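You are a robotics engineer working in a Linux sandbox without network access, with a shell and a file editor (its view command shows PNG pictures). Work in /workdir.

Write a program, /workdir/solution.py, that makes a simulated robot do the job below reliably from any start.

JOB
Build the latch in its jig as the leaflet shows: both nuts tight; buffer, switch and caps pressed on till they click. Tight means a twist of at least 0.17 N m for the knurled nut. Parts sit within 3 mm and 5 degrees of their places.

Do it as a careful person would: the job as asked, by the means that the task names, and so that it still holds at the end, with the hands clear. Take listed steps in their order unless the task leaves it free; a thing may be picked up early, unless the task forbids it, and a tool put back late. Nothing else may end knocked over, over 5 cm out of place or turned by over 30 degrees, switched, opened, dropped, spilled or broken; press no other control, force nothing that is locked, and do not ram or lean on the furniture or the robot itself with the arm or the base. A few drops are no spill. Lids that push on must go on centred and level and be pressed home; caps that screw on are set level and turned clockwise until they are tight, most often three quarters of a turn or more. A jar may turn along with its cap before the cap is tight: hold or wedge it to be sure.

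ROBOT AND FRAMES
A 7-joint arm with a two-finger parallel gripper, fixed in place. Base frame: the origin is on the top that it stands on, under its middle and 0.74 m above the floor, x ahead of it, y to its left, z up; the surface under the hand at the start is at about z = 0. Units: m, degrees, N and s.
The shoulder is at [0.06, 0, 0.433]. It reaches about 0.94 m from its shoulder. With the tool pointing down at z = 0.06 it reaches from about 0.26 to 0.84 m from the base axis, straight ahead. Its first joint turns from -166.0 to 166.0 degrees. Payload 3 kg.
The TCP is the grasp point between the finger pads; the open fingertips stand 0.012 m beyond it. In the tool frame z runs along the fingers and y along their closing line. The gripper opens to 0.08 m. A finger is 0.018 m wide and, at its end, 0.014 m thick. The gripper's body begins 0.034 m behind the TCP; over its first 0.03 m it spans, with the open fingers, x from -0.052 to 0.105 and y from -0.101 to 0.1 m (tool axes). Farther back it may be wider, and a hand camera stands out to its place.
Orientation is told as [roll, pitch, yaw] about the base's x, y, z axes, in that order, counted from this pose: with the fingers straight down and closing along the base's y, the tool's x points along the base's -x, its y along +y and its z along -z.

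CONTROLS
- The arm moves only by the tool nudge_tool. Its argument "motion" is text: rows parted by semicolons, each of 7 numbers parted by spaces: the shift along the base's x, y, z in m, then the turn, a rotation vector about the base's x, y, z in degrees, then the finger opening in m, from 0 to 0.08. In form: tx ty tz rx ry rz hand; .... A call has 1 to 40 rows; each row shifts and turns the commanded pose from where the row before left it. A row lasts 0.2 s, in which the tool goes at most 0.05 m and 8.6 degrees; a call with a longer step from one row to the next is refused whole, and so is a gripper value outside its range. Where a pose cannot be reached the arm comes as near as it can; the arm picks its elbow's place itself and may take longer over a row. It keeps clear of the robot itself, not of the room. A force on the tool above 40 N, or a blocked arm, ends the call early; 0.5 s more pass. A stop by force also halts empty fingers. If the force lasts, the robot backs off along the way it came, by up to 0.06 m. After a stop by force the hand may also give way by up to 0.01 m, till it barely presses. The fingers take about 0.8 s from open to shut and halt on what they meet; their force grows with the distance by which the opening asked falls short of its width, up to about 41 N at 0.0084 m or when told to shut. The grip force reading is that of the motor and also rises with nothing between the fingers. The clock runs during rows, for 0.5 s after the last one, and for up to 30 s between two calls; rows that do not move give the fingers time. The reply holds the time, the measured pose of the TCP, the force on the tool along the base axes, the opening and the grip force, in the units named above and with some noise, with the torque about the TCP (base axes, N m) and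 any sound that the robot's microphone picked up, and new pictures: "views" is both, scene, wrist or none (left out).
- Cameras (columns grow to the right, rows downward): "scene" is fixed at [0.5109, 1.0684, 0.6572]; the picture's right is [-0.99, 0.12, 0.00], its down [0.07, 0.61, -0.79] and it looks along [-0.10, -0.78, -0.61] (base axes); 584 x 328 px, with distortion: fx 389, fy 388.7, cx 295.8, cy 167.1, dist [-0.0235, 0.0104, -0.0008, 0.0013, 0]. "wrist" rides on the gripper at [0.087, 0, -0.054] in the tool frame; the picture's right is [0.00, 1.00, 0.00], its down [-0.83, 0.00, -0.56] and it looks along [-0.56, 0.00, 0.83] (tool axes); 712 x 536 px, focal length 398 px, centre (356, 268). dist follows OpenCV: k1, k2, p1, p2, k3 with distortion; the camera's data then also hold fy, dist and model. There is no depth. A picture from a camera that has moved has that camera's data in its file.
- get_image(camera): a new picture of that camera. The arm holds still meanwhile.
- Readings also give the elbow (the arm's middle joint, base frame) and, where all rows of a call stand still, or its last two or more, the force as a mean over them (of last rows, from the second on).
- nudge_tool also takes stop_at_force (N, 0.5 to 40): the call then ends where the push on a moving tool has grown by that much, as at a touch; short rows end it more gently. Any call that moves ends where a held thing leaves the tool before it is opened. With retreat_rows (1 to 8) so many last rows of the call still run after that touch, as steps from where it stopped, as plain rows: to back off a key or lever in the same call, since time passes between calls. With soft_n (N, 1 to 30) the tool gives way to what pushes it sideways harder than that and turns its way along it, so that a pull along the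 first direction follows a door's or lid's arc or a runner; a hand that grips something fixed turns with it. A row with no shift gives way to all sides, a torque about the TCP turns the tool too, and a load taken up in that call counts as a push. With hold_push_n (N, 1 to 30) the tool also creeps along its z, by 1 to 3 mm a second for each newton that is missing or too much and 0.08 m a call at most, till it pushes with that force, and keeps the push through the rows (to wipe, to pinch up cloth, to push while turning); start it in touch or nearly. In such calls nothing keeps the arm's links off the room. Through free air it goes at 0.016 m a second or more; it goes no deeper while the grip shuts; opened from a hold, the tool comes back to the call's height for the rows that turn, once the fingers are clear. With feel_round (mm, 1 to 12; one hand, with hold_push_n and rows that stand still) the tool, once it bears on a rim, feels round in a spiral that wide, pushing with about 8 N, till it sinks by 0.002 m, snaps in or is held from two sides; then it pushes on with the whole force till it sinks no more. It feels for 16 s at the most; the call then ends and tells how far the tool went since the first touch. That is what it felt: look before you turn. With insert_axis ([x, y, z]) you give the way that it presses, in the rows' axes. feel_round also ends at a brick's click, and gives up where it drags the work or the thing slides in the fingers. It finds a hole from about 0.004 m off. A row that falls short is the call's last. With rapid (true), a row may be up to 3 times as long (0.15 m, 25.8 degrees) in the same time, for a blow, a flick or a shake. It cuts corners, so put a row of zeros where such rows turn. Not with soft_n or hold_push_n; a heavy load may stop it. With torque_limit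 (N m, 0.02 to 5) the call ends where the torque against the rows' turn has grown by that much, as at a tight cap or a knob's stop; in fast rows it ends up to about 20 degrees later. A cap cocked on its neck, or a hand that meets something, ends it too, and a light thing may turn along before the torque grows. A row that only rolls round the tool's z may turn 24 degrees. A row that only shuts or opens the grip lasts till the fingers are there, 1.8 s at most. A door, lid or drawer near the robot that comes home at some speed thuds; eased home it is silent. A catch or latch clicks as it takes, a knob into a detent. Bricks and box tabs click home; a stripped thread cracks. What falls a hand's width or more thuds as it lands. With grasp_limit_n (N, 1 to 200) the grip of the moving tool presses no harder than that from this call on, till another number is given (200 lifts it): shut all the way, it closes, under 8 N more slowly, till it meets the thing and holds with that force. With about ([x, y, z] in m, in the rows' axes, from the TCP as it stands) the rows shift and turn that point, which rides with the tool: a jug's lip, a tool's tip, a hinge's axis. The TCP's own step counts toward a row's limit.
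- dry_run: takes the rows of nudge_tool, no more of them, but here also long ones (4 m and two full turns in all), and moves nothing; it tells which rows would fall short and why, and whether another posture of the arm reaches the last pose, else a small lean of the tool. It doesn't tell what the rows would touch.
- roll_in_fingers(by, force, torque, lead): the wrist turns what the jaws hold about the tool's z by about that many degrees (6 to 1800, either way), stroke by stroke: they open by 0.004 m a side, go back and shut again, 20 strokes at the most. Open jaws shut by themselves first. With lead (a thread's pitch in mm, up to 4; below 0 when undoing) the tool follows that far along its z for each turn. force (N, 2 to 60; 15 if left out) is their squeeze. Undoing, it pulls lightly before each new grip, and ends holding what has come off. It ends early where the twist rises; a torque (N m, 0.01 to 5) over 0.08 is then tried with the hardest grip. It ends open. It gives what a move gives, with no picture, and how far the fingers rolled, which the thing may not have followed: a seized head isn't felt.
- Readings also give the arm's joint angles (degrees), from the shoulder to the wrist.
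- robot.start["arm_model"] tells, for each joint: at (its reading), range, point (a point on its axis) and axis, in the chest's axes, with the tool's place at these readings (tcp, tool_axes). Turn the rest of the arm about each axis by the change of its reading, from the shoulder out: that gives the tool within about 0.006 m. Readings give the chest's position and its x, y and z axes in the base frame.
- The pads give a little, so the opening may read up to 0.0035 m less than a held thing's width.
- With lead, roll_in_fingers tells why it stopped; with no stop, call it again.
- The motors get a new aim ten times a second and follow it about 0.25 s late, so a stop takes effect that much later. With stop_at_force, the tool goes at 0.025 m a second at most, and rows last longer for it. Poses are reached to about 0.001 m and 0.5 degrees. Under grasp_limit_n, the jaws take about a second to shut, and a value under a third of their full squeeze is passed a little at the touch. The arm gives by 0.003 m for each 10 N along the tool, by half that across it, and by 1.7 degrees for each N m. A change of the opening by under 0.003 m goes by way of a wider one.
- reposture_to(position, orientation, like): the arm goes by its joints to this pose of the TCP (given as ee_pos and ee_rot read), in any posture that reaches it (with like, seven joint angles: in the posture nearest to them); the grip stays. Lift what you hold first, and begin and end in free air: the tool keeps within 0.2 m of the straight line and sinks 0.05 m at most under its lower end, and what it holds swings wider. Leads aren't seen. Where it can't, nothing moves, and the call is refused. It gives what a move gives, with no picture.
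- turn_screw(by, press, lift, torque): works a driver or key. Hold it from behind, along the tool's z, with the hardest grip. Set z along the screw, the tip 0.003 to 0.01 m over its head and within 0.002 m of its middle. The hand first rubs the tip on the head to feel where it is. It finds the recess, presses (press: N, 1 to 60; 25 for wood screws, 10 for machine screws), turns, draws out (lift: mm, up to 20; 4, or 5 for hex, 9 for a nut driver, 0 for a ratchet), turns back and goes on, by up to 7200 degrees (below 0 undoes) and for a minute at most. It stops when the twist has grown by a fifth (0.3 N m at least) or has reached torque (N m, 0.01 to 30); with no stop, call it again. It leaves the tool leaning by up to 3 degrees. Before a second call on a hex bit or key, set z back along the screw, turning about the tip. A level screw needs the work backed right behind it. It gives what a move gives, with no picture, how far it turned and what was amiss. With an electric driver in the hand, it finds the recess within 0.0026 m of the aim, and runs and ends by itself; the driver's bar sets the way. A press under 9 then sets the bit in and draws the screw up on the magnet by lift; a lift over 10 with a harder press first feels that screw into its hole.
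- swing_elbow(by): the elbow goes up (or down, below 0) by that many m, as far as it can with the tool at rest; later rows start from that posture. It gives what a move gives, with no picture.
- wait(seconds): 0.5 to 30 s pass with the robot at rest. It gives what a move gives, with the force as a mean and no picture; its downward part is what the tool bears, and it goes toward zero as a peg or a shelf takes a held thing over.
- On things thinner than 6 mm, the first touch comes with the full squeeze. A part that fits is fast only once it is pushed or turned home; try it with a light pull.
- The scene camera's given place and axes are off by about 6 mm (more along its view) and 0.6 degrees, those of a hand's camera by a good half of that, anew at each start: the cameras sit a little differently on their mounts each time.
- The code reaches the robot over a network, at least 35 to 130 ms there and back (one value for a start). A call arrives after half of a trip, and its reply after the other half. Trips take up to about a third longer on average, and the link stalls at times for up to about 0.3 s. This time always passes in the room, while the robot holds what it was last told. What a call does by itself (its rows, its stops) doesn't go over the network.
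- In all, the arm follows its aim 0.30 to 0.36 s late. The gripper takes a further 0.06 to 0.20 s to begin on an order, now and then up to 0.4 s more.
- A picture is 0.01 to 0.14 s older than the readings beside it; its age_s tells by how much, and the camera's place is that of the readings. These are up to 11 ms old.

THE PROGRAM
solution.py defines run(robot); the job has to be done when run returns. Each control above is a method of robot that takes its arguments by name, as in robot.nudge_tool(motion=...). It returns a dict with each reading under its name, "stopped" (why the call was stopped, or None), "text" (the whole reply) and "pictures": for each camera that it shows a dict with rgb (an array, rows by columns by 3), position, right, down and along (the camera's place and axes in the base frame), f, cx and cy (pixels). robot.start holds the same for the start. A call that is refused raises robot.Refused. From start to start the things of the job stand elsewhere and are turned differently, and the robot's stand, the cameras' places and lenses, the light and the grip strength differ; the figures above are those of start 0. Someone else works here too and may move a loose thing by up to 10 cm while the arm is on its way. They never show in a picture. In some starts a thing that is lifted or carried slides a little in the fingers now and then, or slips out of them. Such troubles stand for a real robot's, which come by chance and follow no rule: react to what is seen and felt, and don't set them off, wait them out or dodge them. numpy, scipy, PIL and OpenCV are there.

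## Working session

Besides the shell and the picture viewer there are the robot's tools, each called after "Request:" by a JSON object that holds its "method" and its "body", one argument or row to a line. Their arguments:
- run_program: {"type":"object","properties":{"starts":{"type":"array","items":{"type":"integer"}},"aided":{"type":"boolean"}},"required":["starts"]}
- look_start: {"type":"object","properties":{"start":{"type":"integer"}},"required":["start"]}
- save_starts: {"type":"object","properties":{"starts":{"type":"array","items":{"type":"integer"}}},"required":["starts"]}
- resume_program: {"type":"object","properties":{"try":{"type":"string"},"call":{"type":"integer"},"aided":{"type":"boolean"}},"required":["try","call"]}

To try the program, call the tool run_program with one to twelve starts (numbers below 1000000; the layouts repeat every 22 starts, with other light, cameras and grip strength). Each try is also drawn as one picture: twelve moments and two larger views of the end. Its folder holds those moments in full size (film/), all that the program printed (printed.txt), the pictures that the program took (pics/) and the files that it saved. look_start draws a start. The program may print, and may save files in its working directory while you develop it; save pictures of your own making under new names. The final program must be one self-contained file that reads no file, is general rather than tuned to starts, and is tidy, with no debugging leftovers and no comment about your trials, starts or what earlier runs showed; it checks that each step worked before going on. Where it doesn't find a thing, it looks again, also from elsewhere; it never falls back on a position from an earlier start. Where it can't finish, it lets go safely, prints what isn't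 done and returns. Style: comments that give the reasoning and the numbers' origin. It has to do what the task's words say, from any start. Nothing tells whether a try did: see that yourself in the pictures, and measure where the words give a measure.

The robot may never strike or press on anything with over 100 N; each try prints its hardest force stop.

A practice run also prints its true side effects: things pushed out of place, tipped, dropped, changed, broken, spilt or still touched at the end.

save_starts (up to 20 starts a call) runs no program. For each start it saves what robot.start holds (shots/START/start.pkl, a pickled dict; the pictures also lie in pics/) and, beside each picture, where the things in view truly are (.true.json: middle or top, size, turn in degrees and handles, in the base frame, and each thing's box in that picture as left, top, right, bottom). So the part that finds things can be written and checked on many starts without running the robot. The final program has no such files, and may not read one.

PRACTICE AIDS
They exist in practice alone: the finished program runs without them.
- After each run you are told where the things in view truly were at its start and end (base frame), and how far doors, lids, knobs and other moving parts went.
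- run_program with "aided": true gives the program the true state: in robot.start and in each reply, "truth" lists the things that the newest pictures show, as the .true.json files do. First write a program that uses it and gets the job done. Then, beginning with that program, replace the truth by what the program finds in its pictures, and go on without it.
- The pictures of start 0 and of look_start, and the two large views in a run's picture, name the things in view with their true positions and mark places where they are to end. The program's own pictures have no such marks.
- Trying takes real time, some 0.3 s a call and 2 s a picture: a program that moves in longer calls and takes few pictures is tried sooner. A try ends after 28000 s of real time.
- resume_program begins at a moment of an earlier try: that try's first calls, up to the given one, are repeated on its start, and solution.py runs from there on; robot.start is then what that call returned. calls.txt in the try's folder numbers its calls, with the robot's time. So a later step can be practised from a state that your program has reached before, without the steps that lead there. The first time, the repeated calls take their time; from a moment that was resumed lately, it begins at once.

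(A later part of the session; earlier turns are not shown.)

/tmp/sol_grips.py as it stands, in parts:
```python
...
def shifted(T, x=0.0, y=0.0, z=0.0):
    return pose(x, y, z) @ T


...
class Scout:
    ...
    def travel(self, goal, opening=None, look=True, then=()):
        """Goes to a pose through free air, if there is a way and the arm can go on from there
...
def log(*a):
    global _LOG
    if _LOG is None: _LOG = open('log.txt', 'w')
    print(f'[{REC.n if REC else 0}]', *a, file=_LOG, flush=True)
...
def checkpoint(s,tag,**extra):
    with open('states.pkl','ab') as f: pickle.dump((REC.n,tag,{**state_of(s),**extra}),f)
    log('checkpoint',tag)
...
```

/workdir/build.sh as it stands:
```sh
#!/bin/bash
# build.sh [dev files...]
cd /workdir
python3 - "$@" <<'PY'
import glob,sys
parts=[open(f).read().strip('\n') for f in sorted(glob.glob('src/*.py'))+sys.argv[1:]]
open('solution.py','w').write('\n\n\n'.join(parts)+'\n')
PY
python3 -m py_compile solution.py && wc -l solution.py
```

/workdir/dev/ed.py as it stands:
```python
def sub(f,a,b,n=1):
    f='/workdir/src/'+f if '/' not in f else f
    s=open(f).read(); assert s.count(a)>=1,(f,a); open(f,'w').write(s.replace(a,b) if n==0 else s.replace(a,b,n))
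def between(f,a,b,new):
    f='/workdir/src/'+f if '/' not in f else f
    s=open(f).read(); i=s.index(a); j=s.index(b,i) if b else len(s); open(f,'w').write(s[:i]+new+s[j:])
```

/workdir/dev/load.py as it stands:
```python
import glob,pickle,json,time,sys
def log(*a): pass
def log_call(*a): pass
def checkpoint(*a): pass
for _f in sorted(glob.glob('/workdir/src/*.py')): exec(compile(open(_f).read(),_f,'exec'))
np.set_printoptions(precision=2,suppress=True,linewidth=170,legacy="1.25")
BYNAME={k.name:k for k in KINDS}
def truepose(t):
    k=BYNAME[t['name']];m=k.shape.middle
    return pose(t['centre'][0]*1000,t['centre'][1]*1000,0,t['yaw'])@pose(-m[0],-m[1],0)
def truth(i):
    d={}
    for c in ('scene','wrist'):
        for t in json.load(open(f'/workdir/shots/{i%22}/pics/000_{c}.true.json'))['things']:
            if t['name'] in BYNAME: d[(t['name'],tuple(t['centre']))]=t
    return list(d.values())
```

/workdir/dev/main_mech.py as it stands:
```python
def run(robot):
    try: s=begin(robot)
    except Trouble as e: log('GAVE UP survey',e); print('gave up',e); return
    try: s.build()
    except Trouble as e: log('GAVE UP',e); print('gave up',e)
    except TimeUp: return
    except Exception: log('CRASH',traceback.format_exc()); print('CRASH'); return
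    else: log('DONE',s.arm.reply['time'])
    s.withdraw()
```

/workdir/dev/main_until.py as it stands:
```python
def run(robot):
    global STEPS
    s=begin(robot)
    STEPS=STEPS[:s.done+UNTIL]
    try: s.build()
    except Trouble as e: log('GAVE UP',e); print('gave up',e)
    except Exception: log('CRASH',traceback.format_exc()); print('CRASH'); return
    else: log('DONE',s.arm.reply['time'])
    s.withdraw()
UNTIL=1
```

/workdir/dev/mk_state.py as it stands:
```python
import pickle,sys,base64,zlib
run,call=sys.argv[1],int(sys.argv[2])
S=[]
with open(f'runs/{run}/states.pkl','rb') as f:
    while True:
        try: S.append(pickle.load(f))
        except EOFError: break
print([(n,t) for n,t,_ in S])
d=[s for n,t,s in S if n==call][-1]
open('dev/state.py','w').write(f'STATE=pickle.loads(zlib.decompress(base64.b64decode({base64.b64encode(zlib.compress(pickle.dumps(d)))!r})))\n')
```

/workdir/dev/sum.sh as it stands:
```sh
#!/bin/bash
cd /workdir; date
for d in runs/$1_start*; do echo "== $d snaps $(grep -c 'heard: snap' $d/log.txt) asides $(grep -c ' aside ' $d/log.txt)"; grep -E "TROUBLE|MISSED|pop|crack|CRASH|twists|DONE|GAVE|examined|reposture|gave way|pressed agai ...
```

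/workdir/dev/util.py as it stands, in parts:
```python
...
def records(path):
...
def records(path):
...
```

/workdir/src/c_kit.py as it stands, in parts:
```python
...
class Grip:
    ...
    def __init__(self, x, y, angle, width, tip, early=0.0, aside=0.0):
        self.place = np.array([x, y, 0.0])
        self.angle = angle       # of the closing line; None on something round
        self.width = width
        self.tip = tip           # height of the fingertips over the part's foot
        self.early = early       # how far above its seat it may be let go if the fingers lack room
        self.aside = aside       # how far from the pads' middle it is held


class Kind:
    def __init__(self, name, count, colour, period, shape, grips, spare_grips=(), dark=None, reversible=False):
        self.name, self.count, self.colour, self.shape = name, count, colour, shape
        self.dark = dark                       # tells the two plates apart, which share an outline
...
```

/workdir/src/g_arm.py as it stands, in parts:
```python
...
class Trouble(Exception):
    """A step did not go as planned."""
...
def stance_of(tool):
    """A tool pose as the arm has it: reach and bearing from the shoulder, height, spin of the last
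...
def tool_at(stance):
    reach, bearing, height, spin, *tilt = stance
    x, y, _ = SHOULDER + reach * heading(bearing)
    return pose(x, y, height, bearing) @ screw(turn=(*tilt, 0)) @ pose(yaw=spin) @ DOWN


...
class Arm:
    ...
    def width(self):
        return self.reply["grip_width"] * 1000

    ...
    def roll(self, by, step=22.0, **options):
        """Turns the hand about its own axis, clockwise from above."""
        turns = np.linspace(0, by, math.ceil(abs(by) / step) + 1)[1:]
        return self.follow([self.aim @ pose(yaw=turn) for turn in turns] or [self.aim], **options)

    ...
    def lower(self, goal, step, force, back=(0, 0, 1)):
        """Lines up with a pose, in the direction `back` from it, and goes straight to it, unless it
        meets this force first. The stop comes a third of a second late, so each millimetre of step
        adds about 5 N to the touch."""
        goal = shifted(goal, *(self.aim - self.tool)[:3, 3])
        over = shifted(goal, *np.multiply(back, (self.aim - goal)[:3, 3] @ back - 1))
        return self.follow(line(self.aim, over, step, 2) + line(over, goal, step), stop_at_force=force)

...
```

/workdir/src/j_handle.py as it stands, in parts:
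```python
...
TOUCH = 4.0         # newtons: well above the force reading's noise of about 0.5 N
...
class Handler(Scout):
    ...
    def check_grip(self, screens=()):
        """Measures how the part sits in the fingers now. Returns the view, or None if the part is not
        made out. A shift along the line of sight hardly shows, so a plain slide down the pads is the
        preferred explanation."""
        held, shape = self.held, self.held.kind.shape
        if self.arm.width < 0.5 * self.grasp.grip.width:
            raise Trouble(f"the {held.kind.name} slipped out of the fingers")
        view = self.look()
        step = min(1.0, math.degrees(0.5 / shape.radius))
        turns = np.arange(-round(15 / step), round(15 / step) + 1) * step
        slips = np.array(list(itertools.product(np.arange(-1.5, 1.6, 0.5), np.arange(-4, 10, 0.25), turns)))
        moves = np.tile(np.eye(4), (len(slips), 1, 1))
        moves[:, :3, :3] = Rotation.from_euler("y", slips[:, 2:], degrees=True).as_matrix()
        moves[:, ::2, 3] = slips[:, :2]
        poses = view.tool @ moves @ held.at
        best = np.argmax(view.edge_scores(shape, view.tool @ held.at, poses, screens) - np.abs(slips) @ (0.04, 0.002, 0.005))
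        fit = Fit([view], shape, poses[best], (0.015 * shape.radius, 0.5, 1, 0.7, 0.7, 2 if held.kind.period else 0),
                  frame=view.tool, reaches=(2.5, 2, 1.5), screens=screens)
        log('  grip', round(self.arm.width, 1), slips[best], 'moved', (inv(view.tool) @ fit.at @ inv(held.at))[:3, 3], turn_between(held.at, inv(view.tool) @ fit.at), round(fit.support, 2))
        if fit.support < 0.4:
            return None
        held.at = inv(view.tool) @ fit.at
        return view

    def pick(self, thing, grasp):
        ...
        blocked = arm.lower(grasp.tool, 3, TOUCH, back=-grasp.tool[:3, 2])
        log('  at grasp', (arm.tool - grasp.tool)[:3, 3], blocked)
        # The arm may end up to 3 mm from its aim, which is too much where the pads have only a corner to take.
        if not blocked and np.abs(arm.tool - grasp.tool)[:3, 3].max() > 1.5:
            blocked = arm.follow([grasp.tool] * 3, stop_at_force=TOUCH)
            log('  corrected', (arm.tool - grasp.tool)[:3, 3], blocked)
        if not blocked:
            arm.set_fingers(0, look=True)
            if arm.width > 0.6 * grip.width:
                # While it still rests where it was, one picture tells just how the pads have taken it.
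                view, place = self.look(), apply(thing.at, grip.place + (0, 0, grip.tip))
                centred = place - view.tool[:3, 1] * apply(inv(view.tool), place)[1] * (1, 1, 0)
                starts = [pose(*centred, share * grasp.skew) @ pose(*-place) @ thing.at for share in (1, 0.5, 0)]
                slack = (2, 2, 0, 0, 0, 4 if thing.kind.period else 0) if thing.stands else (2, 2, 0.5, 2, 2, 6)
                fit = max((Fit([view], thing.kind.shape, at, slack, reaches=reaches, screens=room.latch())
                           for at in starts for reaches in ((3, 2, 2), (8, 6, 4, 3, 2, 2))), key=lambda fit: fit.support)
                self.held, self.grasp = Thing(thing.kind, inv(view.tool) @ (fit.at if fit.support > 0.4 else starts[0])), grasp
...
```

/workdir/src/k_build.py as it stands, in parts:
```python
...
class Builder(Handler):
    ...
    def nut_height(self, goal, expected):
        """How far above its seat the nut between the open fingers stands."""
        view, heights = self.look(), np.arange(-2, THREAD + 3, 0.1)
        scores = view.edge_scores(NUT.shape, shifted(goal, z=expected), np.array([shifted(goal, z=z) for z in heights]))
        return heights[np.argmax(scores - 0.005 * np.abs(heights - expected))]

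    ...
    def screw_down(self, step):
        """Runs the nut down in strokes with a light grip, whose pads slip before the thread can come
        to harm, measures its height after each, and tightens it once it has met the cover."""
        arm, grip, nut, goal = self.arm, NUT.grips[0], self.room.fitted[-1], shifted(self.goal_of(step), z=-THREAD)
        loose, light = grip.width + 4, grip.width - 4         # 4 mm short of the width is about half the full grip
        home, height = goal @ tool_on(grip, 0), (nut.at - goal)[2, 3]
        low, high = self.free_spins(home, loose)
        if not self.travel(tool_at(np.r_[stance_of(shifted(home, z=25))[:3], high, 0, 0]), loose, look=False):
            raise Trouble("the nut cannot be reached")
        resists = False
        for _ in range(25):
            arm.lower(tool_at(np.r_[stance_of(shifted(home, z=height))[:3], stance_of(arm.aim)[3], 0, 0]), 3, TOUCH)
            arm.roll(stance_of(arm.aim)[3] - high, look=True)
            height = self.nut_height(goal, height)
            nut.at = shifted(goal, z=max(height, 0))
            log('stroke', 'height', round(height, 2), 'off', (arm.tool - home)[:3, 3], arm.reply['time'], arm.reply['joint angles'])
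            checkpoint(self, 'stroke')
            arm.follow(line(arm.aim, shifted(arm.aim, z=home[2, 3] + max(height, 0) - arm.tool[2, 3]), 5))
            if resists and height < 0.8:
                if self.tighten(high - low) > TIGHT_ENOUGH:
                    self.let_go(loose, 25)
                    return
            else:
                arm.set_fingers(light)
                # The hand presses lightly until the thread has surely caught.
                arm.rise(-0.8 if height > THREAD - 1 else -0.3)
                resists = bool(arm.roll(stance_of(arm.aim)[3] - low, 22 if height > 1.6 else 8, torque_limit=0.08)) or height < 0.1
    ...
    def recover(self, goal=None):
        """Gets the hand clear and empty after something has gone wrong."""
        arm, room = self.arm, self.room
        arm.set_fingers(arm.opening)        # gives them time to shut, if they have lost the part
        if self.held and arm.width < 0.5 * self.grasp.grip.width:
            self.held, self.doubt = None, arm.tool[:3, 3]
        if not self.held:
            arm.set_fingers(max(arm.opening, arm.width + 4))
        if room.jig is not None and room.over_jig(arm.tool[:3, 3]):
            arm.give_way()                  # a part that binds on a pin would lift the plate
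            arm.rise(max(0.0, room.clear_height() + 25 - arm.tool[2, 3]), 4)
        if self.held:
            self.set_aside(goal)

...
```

```bash
cd /workdir && cat > /tmp/a.py <<'E'
exec(open('/workdir/dev/util.py').read())
R=records('063_start98')
cmd=np.zeros(3)
for i in range(308,346):
    n,kw,r=R[i]
    if n=='nudge_tool':
        rows=np.array([[float(x) for x in row.split()] for row in kw['motion'].split(';')])
        cmd+=rows[:,:3].sum(0)*1000
        print(i,(rows[:,:3].sum(0)*1000).round(1),round(rows[:,5].sum()),round(rows[-1,6]*1000),'cmd',cmd.round(1),'pos',(np.array(r['ee_pos'])*1000).round(1),r['force'],(r['stopped'] or '')[:30])
E
OMP_NUM_THREADS=1 python3 /tmp/a.py
```

```text
308 [0. 0. 0.] 0 28 cmd [0. 0. 0.] pos [600.  193.2  70.4] [0.0, -0.1, 0.7] 
309 [ 0.  -1.   0.2] 0 28 cmd [ 0.  -1.   0.2] pos [600.  192.5  71.2] [-1.0, 0.1, 0.1] 
310 [0. 0. 0.] 270 28 cmd [ 0.  -1.   0.2] pos [600.4 191.7  70.3] [0.0, 0.7, -0.3] 
311 [ 0.   0.  -0.2] 0 28 cmd [ 0. -1. -0.] pos [600.5 191.7  70.4] [-0.9, 0.9, 0.1] 
312 [0. 0. 0.] 0 20 cmd [ 0. -1. -0.] pos [600.5 191.8  70.4] [-0.1, 0.2, -0.4] 
313 [ 0.   0.  -0.3] 0 20 cmd [ 0.  -1.  -0.3] pos [600.5 191.8  70.4] [0.3, -0.8, 0.8] 
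314 [0. 0. 0.] -270 20 cmd [ 0.  -1.  -0.3] pos [600.9 191.5  69.8] [3.2, 0.3, 0.0] 
315 [0. 0. 0.] 0 28 cmd [ 0.  -1.  -0.3] pos [599.9 191.5  70.8] [-0.5, 0.6, 0.3] 
316 [ 0.   1.  -0.7] 0 28 cmd [ 0.  0. -1.] pos [600.8 193.1  69.5] [0.0, 0.8, 0.5] 
317 [0. 0. 0.] 270 28 cmd [ 0.  0. -1.] pos [599.7 193.3  69. ] [0.7, 0.3, -0.3] 
318 [0.  0.  0.2] 0 28 cmd [ 0.   0.  -0.8] pos [599.3 193.3  69.9] [-0.9, 0.5, 0.3] 
319 [0. 0. 0.] 0 20 cmd [ 0.   0.  -0.8] pos [599.9 192.3  70.3] [0.3, -2.5, 0.0] 
320 [ 0.   0.  -0.3] 0 20 cmd [ 0.   0.  -1.1] pos [599.9 192.3  70.3] [0.1, -2.6, 0.6] 
321 [0. 0. 0.] -270 20 cmd [ 0.   0.  -1.1] pos [600.9 191.6  69.4] [2.4, -4.7, -0.5] 
322 [0. 0. 0.] 0 28 cmd [ 0.   0.  -1.1] pos [600.9 191.6  69.3] [-0.1, 0.1, 0.2] 
323 [-1.   1.  -0.1] 0 28 cmd [-1.   1.  -1.2] pos [599.  193.9  69.1] [0.3, -0.1, -0.4] 
324 [0. 0. 0.] 270 28 cmd [-1.   1.  -1.2] pos [599.  193.8  69.3] [0.3, -0.6, -0.1] 
325 [ 0.   0.  -0.5] 0 28 cmd [-1.   1.  -1.7] pos [599.  193.8  69.3] [-0.3, -0.3, 0.9] 
326 [0. 0. 0.] 0 20 cmd [-1.   1.  -1.7] pos [599.4 192.1  69.5] [1.1, -3.8, -0.8] 
327 [ 0.   0.  -0.3] 0 20 cmd [-1.  1. -2.] pos [599.4 192.1  69.5] [0.9, -4.3, 2.2] 
328 [0. 0. 0.] -270 20 cmd [-1.  1. -2.] pos [601.1 191.3  68.9] [5.3, -4.8, -0.3] 
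329 [0. 0. 0.] 0 28 cmd [-1.  1. -2.] pos [601.2 191.2  68.6] [0.7, -0.5, 0.3] 
330 [-1.   1.   0.2] 0 28 cmd [-2.   2.  -1.8] pos [598.1 195.3  69.7] [0.5, -0.4, 0.5] 
331 [0. 0. 0.] 270 28 cmd [-2.   2.  -1.8] pos [598.8 193.6  68.3] [-1.7, -2.0, 0.1] 
332 [0. 0. 0.] 0 28 cmd [-2.   2.  -1.8] pos [598.8 193.6  68.3] [0.1, -2.7, -0.5] 
333 [0. 0. 0.] 0 20 cmd [-2.   2.  -1.8] pos [599.7 192.3  68.3] [0.3, -6.2, 0.3] 
334 [ 0.   0.  -0.3] 0 20 cmd [-2.   2.  -2.1] pos [599.7 192.3  68.4] [0.9, -6.7, 1.2] 
335 [0. 0. 0.] -270 20 cmd [-2.   2.  -2.1] pos [600.6 192.   68.8] [7.2, -6.4, 0.7] 
336 [0. 0. 0.] 0 28 cmd [-2.   2.  -2.1] pos [600.5 191.8  68.7] [0.1, -0.4, -0.1] 
337 [ 0.   0.  -0.4] 0 28 cmd [-2.   2.  -2.5] pos [598.4 196.   68.4] [-0.1, 0.0, -0.2] 
338 [0. 0. 0.] 270 28 cmd [-2.   2.  -2.5] pos [598.4 193.7  68.2] [-0.7, -3.9, 0.3] 
339 [ 0.   0.  -0.3] 0 28 cmd [-2.   2.  -2.8] pos [598.4 193.7  68.2] [0.1, -3.4, 0.6] 
340 [0. 0. 0.] 0 20 cmd [-2.   2.  -2.8] pos [599.3 192.2  67.9] [3.7, -5.7, 0.2] 
341 [ 0.   0.  -0.3] 0 20 cmd [-2.   2.  -3.1] pos [599.3 192.2  67.9] [1.9, -6.5, 0.5] 
342 [0. 0. 0.] -270 20 cmd [-2.   2.  -3.1] pos [600.6 191.5  67.8] [7.5, -7.4, 1.2] 
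343 [0. 0. 0.] 0 28 cmd [-2.   2.  -3.1] pos [600.5 191.1  67.8] [0.6, -0.2, -0.5] 
344 [0.  1.  0.1] 0 28 cmd [-2.  3. -3.] pos [598.3 195.6  67.8] [0.2, 1.1, 0.2] 
345 [0. 0. 0.] 270 28 cmd [-2.  3. -3.] pos [598.5 193.8  68.2] [0.4, -6.1, 2.6] 
```

```bash
cd /workdir && cat > /tmp/e.py <<'E'
exec(open('/workdir/dev/ed.py').read())
between('k_build.py','''        if not self.travel(tool_at(np.r_[stance_of(shifted(home, z=25))''','''            if resists and height < 0.8:''','''        home = tool_at(np.r_[stance_of(home)[:3], high, 0, 0])
        if not self.travel(shifted(home, z=25), loose, look=False):
            raise Trouble("the nut cannot be reached")
        arm.lower(shifted(home, z=height), 3, TOUCH)
        resists = False
        for _ in range(25):
            arm.roll(stance_of(arm.aim)[3] - high, look=True)
            height = self.nut_height(goal, height)
            nut.at = shifted(goal, z=max(height, 0))
            log('stroke', 'height', round(height, 2), 'off', (arm.tool - home)[:3, 3], arm.reply['time'], arm.reply['joint angles'])
            checkpoint(self, 'stroke')
            # The nut draws the hand to itself; how far off the aim is only shows after a move with open fingers.
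            arm.lower(shifted(home, z=max(height, 0)), 3, TOUCH)
''')
sub('c_kit.py','''        self.aside = aside       # how far from the pads' middle it is held
''','''        self.aside = aside       # how far from the pads' middle it is held

    def fills(self, opening, share=0.5):
        """Whether the shut fingers still have the part. The pads give, so a thin wall may read little over half its width."""
        return opening > share * self.width - 0.8
''')
sub('j_handle.py','''if self.arm.width < 0.5 * self.grasp.grip.width:''','''if not self.grasp.grip.fills(self.arm.width):''')
sub('j_handle.py','''if arm.width > 0.6 * grip.width:''','''if grip.fills(arm.width, 0.6):''')
sub('k_build.py','''if self.held and arm.width < 0.5 * self.grasp.grip.width:''','''if self.held and not self.grasp.grip.fills(arm.width):''')
E
python3 /tmp/e.py; grep -n "def screw_down" -A40 src/k_build.py; grep -h "TROUBLE.*slipped" runs/0[3-6]*/log.txt | awk '{print $NF}' | sort -n | uniq -c
```

```text
212:    def screw_down(self, step):
213-        """Runs the nut down in strokes with a light grip, whose pads slip before the thread can come
214-        to harm, measures its height after each, and tightens it once it has met the cover."""
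215-        arm, grip, nut, goal = self.arm, NUT.grips[0], self.room.fitted[-1], shifted(self.goal_of(step), z=-THREAD)
216-        loose, light = grip.width + 4, grip.width - 4         # 4 mm short of the width is about half the full grip
217-        home, height = goal @ tool_on(grip, 0), (nut.at - goal)[2, 3]
218-        low, high = self.free_spins(home, loose)
219-        home = tool_at(np.r_[stance_of(home)[:3], high, 0, 0])
220-        if not self.travel(shifted(home, z=25), loose, look=False):
221-            raise Trouble("the nut cannot be reached")
222-        arm.lower(shifted(home, z=height), 3, TOUCH)
223-        resists = False
224-        for _ in range(25):
225-            arm.roll(stance_of(arm.aim)[3] - high, look=True)
226-            height = self.nut_height(goal, height)
227-            nut.at = shifted(goal, z=max(height, 0))
228-            log('stroke', 'height', round(height, 2), 'off', (arm.tool - home)[:3, 3], arm.reply['time'], arm.reply['joint angles'])
229-            checkpoint(self, 'stroke')
230-            # The nut draws the hand to itself; how far off the aim is only shows after a move with open fingers.
231-            arm.lower(shifted(home, z=max(height, 0)), 3, TOUCH)
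232-            if resists and height < 0.8:
233-                if self.tighten(high - low) > TIGHT_ENOUGH:
234-                    self.let_go(loose, 25)
235-                    return
236-            else:
237-                arm.set_fingers(light)
238-                # The hand presses lightly until the thread has surely caught.
239-                arm.rise(-0.8 if height > THREAD - 1 else -0.3)
240-                resists = bool(arm.roll(stance_of(arm.aim)[3] - low, 22 if height > 1.6 else 8, torque_limit=0.08)) or height < 0.1
241-                log('  turned', resists, round(stance_of(arm.tool)[3]), arm.reply['force'], arm.reply['wrist_torque'], round(arm.width, 1), arm.reply['grasp_force'])
242-            arm.set_fingers(loose)
243-        raise Trouble("the nut did not get tight")
244-
245-    def recover(self, goal=None):
246-        """Gets the hand clear and empty after something has gone wrong."""
247-        arm, room = self.arm, self.room
248-        arm.set_fingers(arm.opening)        # gives them time to shut, if they have lost the part
249-        if self.held and not self.grasp.grip.fills(arm.width):
250-            self.held, self.doubt = None, arm.tool[:3, 3]
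251-        if not self.held:
252-            arm.set_fingers(max(arm.opening, arm.width + 4))
     16 0.0
      4 0.1
      2 0.2
      1 0.3
```

```bash
cd /workdir && grep "checkpoint cover" runs/063_start98/log.txt runs/062_start81/log.txt; grep -c refused runs/063_start98/log.txt runs/062_start81/log.txt; N=$(grep "checkpoint cover" runs/063_start98/log.txt | sed -E 's/^\[([0-9]+)\].*/\1/'); python3 dev/mk_state.py 063_start98 $N >/dev/null; sed -i 's/^UNTIL=.*/UNTIL=2/' dev/main_until.py; ./build.sh dev/rec.py dev/state.py dev/main_until.py
```

```text
runs/063_start98/log.txt:[244] checkpoint cover plate
runs/062_start81/log.txt:[298] checkpoint cover plate
runs/063_start98/log.txt:0
runs/062_start81/log.txt:0
2325 solution.py
```

Request:
{"method": "resume_program", "body": {
  "try": "063_start98",
  "call": 244
}}

```text
start 98: the program ran to its end; ended at 858 s after 207 calls; force stops 0; side effects: none; picture: runs/064_start98/film.png
truly, at the start (base frame, m): back plate middle [0.745, 0.217, 0.019], turned 70.0 degrees; forked claw middle [0.586, 0.02, 0.005], turned -145.0 degrees; pawl middle [0.376, 0.172, 0.014], turned 31.0 degrees; flanged bush middle [0.443, 0.243, 0.01], turned -110.0 degrees; coil spring middle [0.251, -0.164, 0.004], turned -178.0 degrees; spacer sleeve middle [0.48, 0.197, 0.01], turned -150.0 degrees; flanged bush middle [0.418, 0.316, 0.01], turned -90.0 degrees; coil spring middle [0.516, 0.008, 0.004], turned 163.0 degrees; spacer sleeve middle [0.502, 0.253, 0.01], turned -104.0 degrees; cover plate middle [0.33, -0.221, 0.01], turned -122.0 degrees; release lever middle [0.278, 0.035, 0.011], turned 149.0 degrees; rubber buffer middle [0.431, 0.077, 0.008], turned -58.0 degrees; sensor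 switch middle [0.685, 0.37, 0.008], turned 32.0 degrees; knurled nut middle [0.274, 0.181, 0.008], turned -93.0 degrees; push cap middle [0.378, 0.098, 0.007], turned -57.0 degrees; knurled nut middle [0.285, -0.056, 0.008], turned -160.0 degrees
truly, at the end (base frame, m): back plate middle [0.552, 0.156, 0.039], turned -135.0 degrees; forked claw middle [0.559, 0.171, 0.029], turned -135.0 degrees; pawl middle [0.535, 0.137, 0.039], turned -138.0 degrees; cover plate middle [0.552, 0.155, 0.053], turned -136.0 degrees; release lever middle [0.278, 0.035, 0.011], turned 149.0 degrees; sensor switch middle [0.58, 0.207, 0.031], turned 45.0 degrees; knurled nut middle [0.5, 0.123, 0.053], turned -146.0 degrees; push cap middle [0.378, 0.098, 0.007], turned -57.0 degrees; knurled nut middle [0.602, 0.192, 0.053], turned -163.0 degrees; push cap middle [0.321, 0.275, 0.007], turned 81.0 degrees; leaflet middle [0.747, -0.074, 0.133], turned -140.0 degrees
```

```bash
cd /workdir && grep -E "stroke height|turned|twists|TROUBLE|placed" runs/064_start98/log.txt | sed -E 's/ [0-9.]+ \[[-0-9., ]+\]$//' | cut -c1-100
```

```text
[31] placed knurled nut [-0.8  -0.11] 154.96 like 0.78 549.9
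[35] stroke height 5.5 off [ 0.14 -0.09  6.5 ]
[39]   turned False -90 [1.5, -0.8, 0.8] [-0.02, 0.0, -0.01] 23.8 23.2
[41] stroke height 5.3 off [0.34 0.31 4.8 ]
[45]   turned False -90 [0.5, 0.6, 0.4] [-0.03, 0.01, 0.03] 23.8 24.4
[47] stroke height 4.3 off [0.04 0.01 4.4 ]
[51]   turned False -90 [0.0, -2.2, -0.1] [-0.04, -0.02, 0.03] 24.0 20.8
[53] stroke height 3.8 off [0.14 0.81 4.  ]
[57]   turned False -90 [0.4, 4.8, 0.5] [0.02, 0.04, 0.0] 23.9 23.8
[59] stroke height 3.1 off [ 0.04 -0.59  3.2 ]
[63]   turned False -90 [-0.4, -0.1, -0.1] [0.07, -0.06, 0.04] 24.0 20.6
[65] stroke height 2.3 off [-0.06 -0.69  3.1 ]
[69]   turned False -90 [1.1, -2.2, -0.3] [-0.01, -0.09, 0.01] 23.9 20.6
[71] stroke height 1.2 off [-0.06  0.81  1.5 ]
[75]   turned False -90 [0.0, 1.4, 0.5] [0.05, 0.01, -0.01] 24.0 20.6
[77] stroke height 0.5 off [0.24 0.01 0.8 ]
[81]   turned False -90 [0.4, 1.3, 0.0] [0.0, -0.02, 0.0] 23.9 20.5
[83] stroke height 0.1 off [ 0.34 -0.59  0.2 ]
[87]   turned True 177 [-0.9, -0.7, -0.3] [-0.04, -0.03, -0.14] 24.1 20.6
[89] stroke height -0.1 off [-0.06  0.61  0.4 ]
[104]    twists 0.277
[125] placed knurled nut [0.73 0.09] 109.88 like 0.82 721.0
[129] stroke height 6.4 off [-0.38  0.37  6.1 ]
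[133]   turned False -90 [-3.0, -0.1, 0.2] [0.0, 0.04, 0.02] 23.9 20.7
[135] stroke height 5.2 off [ 0.22 -0.13  5.  ]
[139]   turned False -90 [-0.5, -0.7, 2.9] [0.0, 0.01, 0.01] 24.0 20.9
[141] stroke height 4.6 off [-0.58 -0.73  4.1 ]
[145]   turned False -90 [-5.2, -2.4, 1.9] [-0.02, -0.07, 0.02] 23.8 20.4
[147] stroke height 3.9 off [1.42 1.17 4.8 ]
[151]   turned False -90 [-0.4, -0.3, 0.4] [-0.01, 0.02, 0.01] 24.0 20.5
[153] stroke height 3.3 off [0.62 0.67 3.7 ]
[157]   turned False -90 [3.3, 0.0, 0.2] [-0.02, 0.06, 0.02] 24.0 20.7
[159] stroke height 2.7 off [-0.58 -0.93  3.  ]
[163]   turned False -90 [0.6, 0.8, -0.2] [0.01, 0.04, -0.03] 24.1 21.2
[165] stroke height 1.7 off [-0.18  0.17  2.3 ]
[169]   turned False -90 [-1.8, -1.0, 0.8] [-0.03, -0.03, 0.02] 24.1 20.1
[171] stroke height 1.0 off [-0.38 -0.43  1.2 ]
[175]   turned False -90 [2.2, -4.2, 0.1] [0.03, -0.02, -0.01] 24.1 20.6
[177] stroke height -0.2 off [-0.08 -0.43  1.5 ]
[181]   turned True 137 [0.2, -0.9, 1.1] [-0.02, 0.03, -0.05] 24.0 24.3
[183] stroke height 0.0 off [-0.38  0.57  0.1 ]
[199]    twists 0.277
```

```bash
cd /workdir && ./build.sh dev/rec.py dev/main_mech.py; cp -r src /tmp/src_065
```

```text
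2321 solution.py
```

Request:
{"method": "run_program", "body": {
  "starts": [100,101,102,108,109,111,112,113]
}}

```text
start 100: the program ran to its end; ended at 1103 s after 580 calls; force stops 0; side effects: none; picture: runs/065_start100/film.png
truly, at the start (base frame, m): back plate middle [0.551, 0.529, 0.019], turned 169.0 degrees; forked claw middle [0.312, 0.323, 0.005], turned 31.0 degrees; pawl middle [0.407, 0.351, 0.014], turned 60.0 degrees; flanged bush middle [0.613, 0.083, 0.01], turned 15.0 degrees; coil spring middle [0.669, 0.127, 0.004], turned 40.0 degrees; spacer sleeve middle [0.543, 0.322, 0.01], turned 27.0 degrees; flanged bush middle [0.614, 0.189, 0.01], turned -21.0 degrees; coil spring middle [0.284, -0.063, 0.004], turned -8.0 degrees; spacer sleeve middle [0.774, 0.325, 0.01], turned -100.0 degrees; cover plate middle [0.439, 0.071, 0.01], turned 148.0 degrees; release lever middle [0.215, 0.169, 0.011], turned -79.0 degrees; rubber buffer middle [0.528, 0.374, 0.008], turned -2.0 degrees; sensor switch middle [0.517, 0.291, 0.008], turned -159.0 degrees; knurled nut middle [0.588, 0.049, 0.008], turned -132.0 degrees; push cap middle [0.578, 0.108, 0.007], turned 58.0 degrees; knurled nut middle [0.362, -0.197, 0.008], turned 32.0 degrees
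truly, at the end (base frame, m): back plate middle [0.552, 0.226, 0.039], turned -135.0 degrees; forked claw middle [0.559, 0.241, 0.029], turned -135.0 degrees; pawl middle [0.534, 0.208, 0.039], turned -136.0 degrees; cover plate middle [0.552, 0.227, 0.053], turned -136.0 degrees; release lever middle [0.536, 0.191, 0.056], turned -135.0 degrees; sensor switch middle [0.58, 0.278, 0.031], turned -135.0 degrees; knurled nut middle [0.601, 0.263, 0.053], turned -141.0 degrees; push cap middle [0.573, 0.245, 0.054], turned 37.0 degrees; knurled nut middle [0.5, 0.193, 0.053], turned 62.0 degrees; push cap middle [0.535, 0.201, 0.057], turned -175.0 degrees; leaflet middle [0.774, 0.021, 0.133], turned -136.0 degrees

start 101: the program ran to its end; ended at 1079 s after 561 calls; force stops 0; side effects: none; picture: runs/065_start101/film.png
truly, at the start (base frame, m): back plate middle [0.248, 0.321, 0.019], turned 152.0 degrees; forked claw middle [0.649, 0.124, 0.005], turned -162.0 degrees; pawl middle [0.866, 0.231, 0.014], turned -27.0 degrees; flanged bush middle [0.337, 0.133, 0.01], turned -35.0 degrees; coil spring middle [0.472, 0.327, 0.004], turned -75.0 degrees; spacer sleeve middle [0.137, 0.22, 0.01], turned -154.0 degrees; flanged bush middle [0.296, 0.168, 0.01], turned -90.0 degrees; coil spring middle [0.572, 0.319, 0.004], turned -40.0 degrees; spacer sleeve middle [0.389, 0.053, 0.01], turned -7.0 degrees; cover plate middle [0.697, 0.267, 0.01], turned -17.0 degrees; release lever middle [0.855, 0.144, 0.011], turned -94.0 degrees; rubber buffer middle [0.287, 0.214, 0.008], turned 102.0 degrees; sensor switch middle [0.365, 0.337, 0.008], turned -55.0 degrees; knurled nut middle [0.816, 0.065, 0.008], turned 157.0 degrees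; push cap middle [0.743, 0.1, 0.007], turned 34.0 degrees; knurled nut middle [0.534, 0.042, 0.008], turned -32.0 degrees
truly, at the end (base frame, m): back plate middle [0.45, 0.23, 0.039], turned 0.0 degrees; forked claw middle [0.433, 0.224, 0.029], turned 0.0 degrees; pawl middle [0.475, 0.231, 0.039], turned 0.0 degrees; cover plate middle [0.45, 0.23, 0.053], turned 0.0 degrees; release lever middle [0.486, 0.243, 0.056], turned 0.0 degrees; knurled nut middle [0.389, 0.239, 0.053], turned 161.0 degrees; push cap middle [0.48, 0.236, 0.057], turned 34.0 degrees; knurled nut middle [0.51, 0.217, 0.053], turned -40.0 degrees; push cap middle [0.422, 0.232, 0.054], turned 25.0 degrees; leaflet middle [0.479, 0.549, 0.133], turned 7.0 degrees

start 102: the program ran to its end; ended at 1527 s after 1081 calls; force stops 0; side effects: none; picture: runs/065_start102/film.png
truly, at the start (base frame, m): back plate middle [0.288, 0.321, 0.019], turned 17.0 degrees; forked claw middle [0.517, 0.074, 0.005], turned -71.0 degrees; pawl middle [0.711, 0.054, 0.014], turned 27.0 degrees; flanged bush middle [0.302, 0.178, 0.01], turned -127.0 degrees; coil spring middle [0.629, 0.198, 0.004], turned 73.0 degrees; spacer sleeve middle [0.448, 0.133, 0.01], turned 73.0 degrees; flanged bush middle [0.392, 0.102, 0.01], turned 141.0 degrees; coil spring middle [0.4, 0.182, 0.004], turned -145.0 degrees; spacer sleeve middle [0.559, 0.165, 0.01], turned 98.0 degrees; cover plate middle [0.721, 0.326, 0.01], turned -22.0 degrees; release lever middle [0.763, 0.166, 0.011], turned -69.0 degrees; rubber buffer middle [0.26, 0.035, 0.008], turned -77.0 degrees; sensor switch middle [0.563, 0.363, 0.008], turned -140.0 degrees; knurled nut middle [0.6, 0.078,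 0.008], turned -154.0 degrees; push cap middle [0.691, 0.16, 0.007], turned 115.0 degrees; knurled nut middle [0.862, 0.249, 0.008], turned 174.0 degrees
truly, at the end (base frame, m): back plate middle [0.5, 0.28, 0.039], turned 0.0 degrees; forked claw middle [0.484, 0.274, 0.029], turned 0.0 degrees; pawl middle [0.525, 0.281, 0.039], turned 0.0 degrees; cover plate middle [0.5, 0.279, 0.053], turned 0.0 degrees; release lever middle [0.536, 0.293, 0.056], turned 1.0 degrees; sensor switch middle [0.444, 0.263, 0.031], turned 178.0 degrees; knurled nut middle [0.56, 0.267, 0.053], turned -169.0 degrees; push cap middle [0.53, 0.286, 0.057], turned 109.0 degrees; knurled nut middle [0.439, 0.289, 0.053], turned 170.0 degrees; push cap middle [0.472, 0.282, 0.054], turned -151.0 degrees; leaflet middle [0.4, 0.584, 0.133], turned 15.0 degrees

start 108: the program ran to its end; ended at 1298 s after 703 calls; force stops 0; side effects: none; picture: runs/065_start108/film.png
truly, at the start (base frame, m): back plate middle [0.353, 0.618, 0.019], turned -67.0 degrees; forked claw middle [0.388, 0.445, 0.005], turned 42.0 degrees; pawl middle [0.139, 0.397, 0.014], turned -16.0 degrees; flanged bush middle [0.141, 0.541, 0.01], turned -50.0 degrees; coil spring middle [0.237, 0.234, 0.004], turned 118.0 degrees; spacer sleeve middle [0.122, 0.246, 0.01], turned -123.0 degrees; flanged bush middle [0.211, 0.35, 0.01], turned 34.0 degrees; coil spring middle [0.195, 0.196, 0.004], turned 124.0 degrees; spacer sleeve middle [0.197, 0.456, 0.01], turned -95.0 degrees; cover plate middle [0.393, 0.149, 0.01], turned 105.0 degrees; release lever middle [0.027, 0.261, 0.011], turned 164.0 degrees; rubber buffer middle [0.154, 0.214, 0.008], turned -1.0 degrees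; sensor switch middle [0.267, 0.672, 0.008], turned -74.0 degrees; knurled nut middle [0.256, 0.164, 0.008], turned -2.0 degrees; push cap middle [0.069, 0.502, 0.007], turned -132.0 degrees; knurled nut middle [0.245, -0.059, 0.008], turned -150.0 degrees
truly, at the end (base frame, m): back plate middle [0.28, 0.4, 0.039], turned -90.0 degrees; forked claw middle [0.274, 0.416, 0.029], turned -90.0 degrees; pawl middle [0.281, 0.374, 0.039], turned -89.0 degrees; cover plate middle [0.279, 0.399, 0.053], turned -90.0 degrees; release lever middle [0.293, 0.363, 0.056], turned -90.0 degrees; knurled nut middle [0.267, 0.34, 0.053], turned -48.0 degrees; push cap middle [0.286, 0.37, 0.057], turned 178.0 degrees; knurled nut middle [0.289, 0.461, 0.053], turned -153.0 degrees; push cap middle [0.282, 0.428, 0.054], turned 52.0 degrees; leaflet middle [0.559, 0.418, 0.133], turned -92.0 degrees

start 109: the program ran to its end; ended at 1274 s after 648 calls; force stops 0; side effects: none; picture: runs/065_start109/film.png
truly, at the start (base frame, m): back plate middle [0.781, 0.394, 0.019], turned 123.0 degrees; forked claw middle [0.505, 0.35, 0.005], turned 5.0 degrees; pawl middle [0.362, 0.269, 0.014], turned 10.0 degrees; flanged bush middle [0.676, 0.31, 0.01], turned -149.0 degrees; coil spring middle [0.391, 0.202, 0.004], turned 130.0 degrees; spacer sleeve middle [0.427, 0.465, 0.01], turned 145.0 degrees; flanged bush middle [0.427, 0.33, 0.01], turned 50.0 degrees; coil spring middle [0.249, 0.334, 0.004], turned -39.0 degrees; spacer sleeve middle [0.611, 0.422, 0.01], turned 81.0 degrees; cover plate middle [0.359, -0.066, 0.01], turned -61.0 degrees; release lever middle [0.179, 0.046, 0.011], turned 31.0 degrees; rubber buffer middle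 [0.428, 0.417, 0.008], turned -141.0 degrees; sensor switch middle [0.592, 0.137, 0.008], turned -93.0 degrees; knurled nut middle [0.305, -0.149, 0.008], turned -113.0 degrees; push cap middle [0.577, 0.551, 0.007], turned -81.0 degrees; knurled nut middle [0.439, 0.116, 0.008], turned 44.0 degrees
truly, at the end (base frame, m): back plate middle [0.552, 0.226, 0.039], turned -135.0 degrees; forked claw middle [0.559, 0.242, 0.029], turned -136.0 degrees; pawl middle [0.535, 0.208, 0.039], turned -135.0 degrees; cover plate middle [0.552, 0.226, 0.053], turned -136.0 degrees; release lever middle [0.536, 0.191, 0.056], turned -135.0 degrees; sensor switch middle [0.58, 0.278, 0.031], turned -135.0 degrees; knurled nut middle [0.5, 0.193, 0.053], turned -77.0 degrees; push cap middle [0.535, 0.201, 0.057], turned -121.0 degrees; knurled nut middle [0.602, 0.263, 0.053], turned 23.0 degrees; push cap middle [0.573, 0.245, 0.054], turned -97.0 degrees; leaflet middle [0.716, 0.036, 0.133], turned -139.0 degrees

start 111: the program ran to its end; ended at 1142 s after 606 calls; force stops 0; side effects: none; picture: runs/065_start111/film.png
truly, at the start (base frame, m): back plate middle [0.343, 0.656, 0.019], turned 90.0 degrees; forked claw middle [0.216, 0.25, 0.005], turned -84.0 degrees; pawl middle [0.123, 0.453, 0.014], turned 93.0 degrees; flanged bush middle [0.171, 0.501, 0.01], turned 94.0 degrees; coil spring middle [0.393, 0.473, 0.004], turned 39.0 degrees; spacer sleeve middle [0.483, 0.635, 0.01], turned 112.0 degrees; flanged bush middle [0.219, 0.612, 0.01], turned 119.0 degrees; coil spring middle [0.35, 0.373, 0.004], turned 110.0 degrees; spacer sleeve middle [0.405, 0.543, 0.01], turned -65.0 degrees; cover plate middle [0.374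, 0.22, 0.01], turned -122.0 degrees; release lever middle [0.189, 0.127, 0.011], turned 93.0 degrees; rubber buffer middle [0.366, 0.539, 0.008], turned -142.0 degrees; sensor switch middle [0.409, 0.709, 0.008], turned 132.0 degrees; knurled nut middle [0.389, 0.1, 0.008], turned -155.0 degrees; push cap middle [0.156, 0.249, 0.007], turned -59.0 degrees; knurled nut middle [0.429, 0.026, 0.008], turned -141.0 degrees
truly, at the end (base frame, m): back plate middle [0.28, 0.4, 0.039], turned -90.0 degrees; forked claw middle [0.275, 0.416, 0.029], turned -91.0 degrees; pawl middle [0.281, 0.374, 0.039], turned -90.0 degrees; cover plate middle [0.28, 0.4, 0.053], turned -90.0 degrees; release lever middle [0.294, 0.363, 0.056], turned -90.0 degrees; sensor switch middle [0.263, 0.456, 0.031], turned 89.0 degrees; knurled nut middle [0.267, 0.34, 0.053], turned -143.0 degrees; push cap middle [0.286, 0.37, 0.057], turned -60.0 degrees; knurled nut middle [0.289, 0.461, 0.053], turned -106.0 degrees; push cap middle [0.282, 0.428, 0.054], turned 70.0 degrees; leaflet middle [0.587, 0.38, 0.133], turned -83.0 degrees

start 112: the program ran to its end; ended at 1122 s after 544 calls; force stops 0; side effects: none; picture: runs/065_start112/film.png
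truly, at the start (base frame, m): back plate middle [0.793, 0.396, 0.019], turned 132.0 degrees; forked claw middle [0.15, 0.23, 0.005], turned 23.0 degrees; pawl middle [0.179, -0.083, 0.014], turned -67.0 degrees; flanged bush middle [0.486, 0.4, 0.01], turned -152.0 degrees; coil spring middle [0.27, 0.162, 0.004], turned -96.0 degrees; spacer sleeve middle [0.394, 0.118, 0.01], turned 129.0 degrees; flanged bush middle [0.703, 0.336, 0.01], turned -148.0 degrees; coil spring middle [0.344, 0.126, 0.004], turned -130.0 degrees; spacer sleeve middle [0.46, 0.338, 0.01], turned 97.0 degrees; cover plate middle [0.406, 0.007, 0.01], turned 61.0 degrees; release lever middle [0.379, -0.152, 0.011], turned 14.0 degrees; rubber buffer middle [0.341, 0.322, 0.008], turned -168.0 degrees; sensor switch middle [0.533, 0.492, 0.008], turned -115.0 degrees; knurled nut middle [0.368, 0.268, 0.008], turned -3.0 degrees; push cap middle [0.643, 0.238, 0.007], turned 138.0 degrees; knurled nut middle [0.284, 0.276, 0.008], turned -80.0 degrees
truly, at the end (base frame, m): back plate middle [0.481, 0.226, 0.039], turned -135.0 degrees; forked claw middle [0.488, 0.242, 0.029], turned -135.0 degrees; pawl middle [0.463, 0.207, 0.039], turned -135.0 degrees; spacer sleeve middle [0.53, 0.263, 0.033], turned 168.0 degrees; cover plate middle [0.481, 0.226, 0.053], turned -135.0 degrees; release lever middle [0.465, 0.191, 0.056], turned -134.0 degrees; sensor switch middle [0.508, 0.278, 0.031], turned -135.0 degrees; knurled nut middle [0.53, 0.263, 0.053], turned -40.0 degrees; push cap middle [0.464, 0.201, 0.057], turned 123.0 degrees; knurled nut middle [0.429, 0.193, 0.053], turned -132.0 degrees; push cap middle [0.502, 0.244, 0.054], turned -97.0 degrees; leaflet middle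 [0.694, 0.012, 0.133], turned -132.0 degrees

start 113: the program ran to its end; ended at 1180 s after 588 calls; force stops 0; side effects: none; picture: runs/065_start113/film.png
truly, at the start (base frame, m): back plate middle [0.133, 0.764, 0.019], turned -87.0 degrees; forked claw middle [0.147, 0.239, 0.005], turned -65.0 degrees; pawl middle [0.014, 0.233, 0.014], turned 120.0 degrees; flanged bush middle [0.01, 0.662, 0.01], turned -176.0 degrees; coil spring middle [0.335, 0.354, 0.004], turned -68.0 degrees; spacer sleeve middle [0.103, 0.623, 0.01], turned 18.0 degrees; flanged bush middle [0.228, 0.644, 0.01], turned 56.0 degrees; coil spring middle [0.049, 0.548, 0.004], turned 116.0 degrees; spacer sleeve middle [0.349, 0.569, 0.01], turned -11.0 degrees; cover plate middle [0.287, 0.474, 0.01], turned 91.0 degrees; release lever middle [0.097, 0.374, 0.011], turned 152.0 degrees; rubber buffer middle [0.046, 0.497, 0.008], turned -35.0 degrees; sensor switch middle [0.053, 0.633, 0.008], turned 178.0 degrees; knurled nut middle [-0.085, 0.379, 0.008], turned 147.0 degrees; push cap middle [-0.031, 0.527, 0.007], turned -102.0 degrees; knurled nut middle [0.422, 0.119, 0.008], turned 55.0 degrees
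truly, at the end (base frame, m): back plate middle [0.18, 0.5, 0.039], turned -90.0 degrees; forked claw middle [0.174, 0.516, 0.029], turned -90.0 degrees; pawl middle [0.181, 0.474, 0.039], turned -89.0 degrees; spacer sleeve middle [0.189, 0.561, 0.033], turned 45.0 degrees; cover plate middle [0.18, 0.5, 0.053], turned -90.0 degrees; release lever middle [0.194, 0.463, 0.056], turned -89.0 degrees; sensor switch middle [0.163, 0.556, 0.031], turned 90.0 degrees; knurled nut middle [0.167, 0.44, 0.053], turned 86.0 degrees; push cap middle [0.186, 0.47, 0.057], turned -152.0 degrees; knurled nut middle [0.189, 0.561, 0.053], turned 86.0 degrees; push cap middle [0.182, 0.528, 0.054], turned 147.0 degrees; leaflet middle [0.497, 0.489, 0.133], turned -96.0 degrees
```

```bash
cd /workdir && bash dev/sum.sh 065 | grep -v "gave way" | cut -c1-140
```

```text
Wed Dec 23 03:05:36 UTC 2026
== runs/065_start100 snaps 4 asides 5
[34] examined back plate [552. 529.  19.] 3 (array([551.2 , 529.51,  18.6 ]), 0, 0.66, True)
[42] examined back plate [551. 530.  19.] 3 (array([551.28, 529.4 ,  18.6 ]), 0, 0.66, True)
[409]    twists 0.257 22.6
[509]    twists 0.277 23.2
[575] DONE 1098.2
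== runs/065_start101 snaps 4 asides 4
[389]    twists 0.28 34.0
[478]    twists 0.287 34.2
[501] reposture [10.6, -16.4, 20.1, 148.6, 7.4, 47.2, -156.9] [419.48  30.48 349.6  151.32  -0.18   0.1 ]
[556] DONE 1073.8
== runs/065_start102 snaps 4 asides 2
[278] reposture [0.7, -17.6, 31.7, 148.0, 12.9, 47.8, -184.7] [421.8   32.33 349.4  174.87   0.4   -0.04]
[399]    twists 0.193 20.4
[448]    twists 0.193 20.6
[497]    twists 0.193 19.9
[546]    twists 0.19 19.7
[595]    twists 0.187 20.2
[644]    twists 0.197 20.1
[769]    twists 0.183 20.3
[818]    twists 0.193 19.8
[867]    twists 0.187 20.0
[916]    twists 0.173 19.8
[965]    twists 0.193 19.6
[1014]    twists 0.2 19.9
[1076] DONE 1521.9
== runs/065_start108 snaps 4 asides 8
[103] TROUBLE the rubber buffer did not go on [292.7 401.9  44.4] 13.0 
[254] examined coil spring [127. 458.   4.] 3 (array([127.5 , 455.88,   4.35]), 0, 0.8, True)
[476]    twists 0.237 20.8
[623]    twists 0.23 21.1
[698] DONE 1292.7
== runs/065_start109 snaps 4 asides 2
[165] TROUBLE a part slipped out of the fingers [504.3 347.9  42.8] 0.0 
[173] examined forked claw [505. 348.  43.] 3 (array([500.64, 351.03,   4.4 ]), 0, 0.74, True)
[232] TROUBLE a part slipped out of the fingers [463.  207.2  90.6] 0.0 
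[240] examined coil spring [460. 208.  89.] 3 (array([379.83, 203.6 ,   4.35]), 0, 0.85, True)
[421]    twists 0.28 28.7
[436] TROUBLE a part slipped out of the fingers [469.1  26.9 119.5] 0.1 
[445] examined knurled nut [468.  24. 120.] 3 None
[451] examined knurled nut [398. -78.   7.] 3 (array([398.18, -78.35,   7.45]), 0, 0.75, True)
[574]    twists 0.27 29.2
[643] DONE 1269.2
== runs/065_start111 snaps 4 asides 6
[180] TROUBLE the pawl did not go on [268.6 385.1  58.5] 4.1000000000000005 
[409]    twists 0.277 35.3
[512]    twists 0.3 35.1
[601] DONE 1136.5
== runs/065_start112 snaps 4 asides 3
[67] examined back plate [793. 395.  19.] 3 (array([792.91, 395.74,  18.6 ]), 0, 0.62, True)
[76] examined back plate [793. 396.  19.] 3 (array([792.85, 395.52,  18.6 ]), 0, 0.63, True)
[395]    twists 0.287 39.0
[482]    twists 0.273 38.9
[539] DONE 1117.0
== runs/065_start113 snaps 4 asides 4
[41] TROUBLE a part slipped out of the fingers [163.3 749.2  48.2] 0.0 
[49] examined back plate [161. 749.  48.] 3 (array([137.29, 762.48,  18.6 ]), 0, 0.62, True)
[94] TROUBLE the rubber buffer did not go on [192.7 504.8  47.3] 13.100000000000001 
[179] TROUBLE a part slipped out of the fingers [157.  511.   79.7] 0.2 
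[188] examined forked claw [157. 511.  80.] 3 (array([ 89.72, 483.85,   4.4 ]), 0, 0.76, True)
[425]    twists 0.3 31.3
[436] examined knurled nut [-91. 377.   8.] 3 (array([-85.2 , 378.99,   7.45]), 0, 0.75, True)
[531]    twists 0.31 31.9
[583] DONE 1175.3
```

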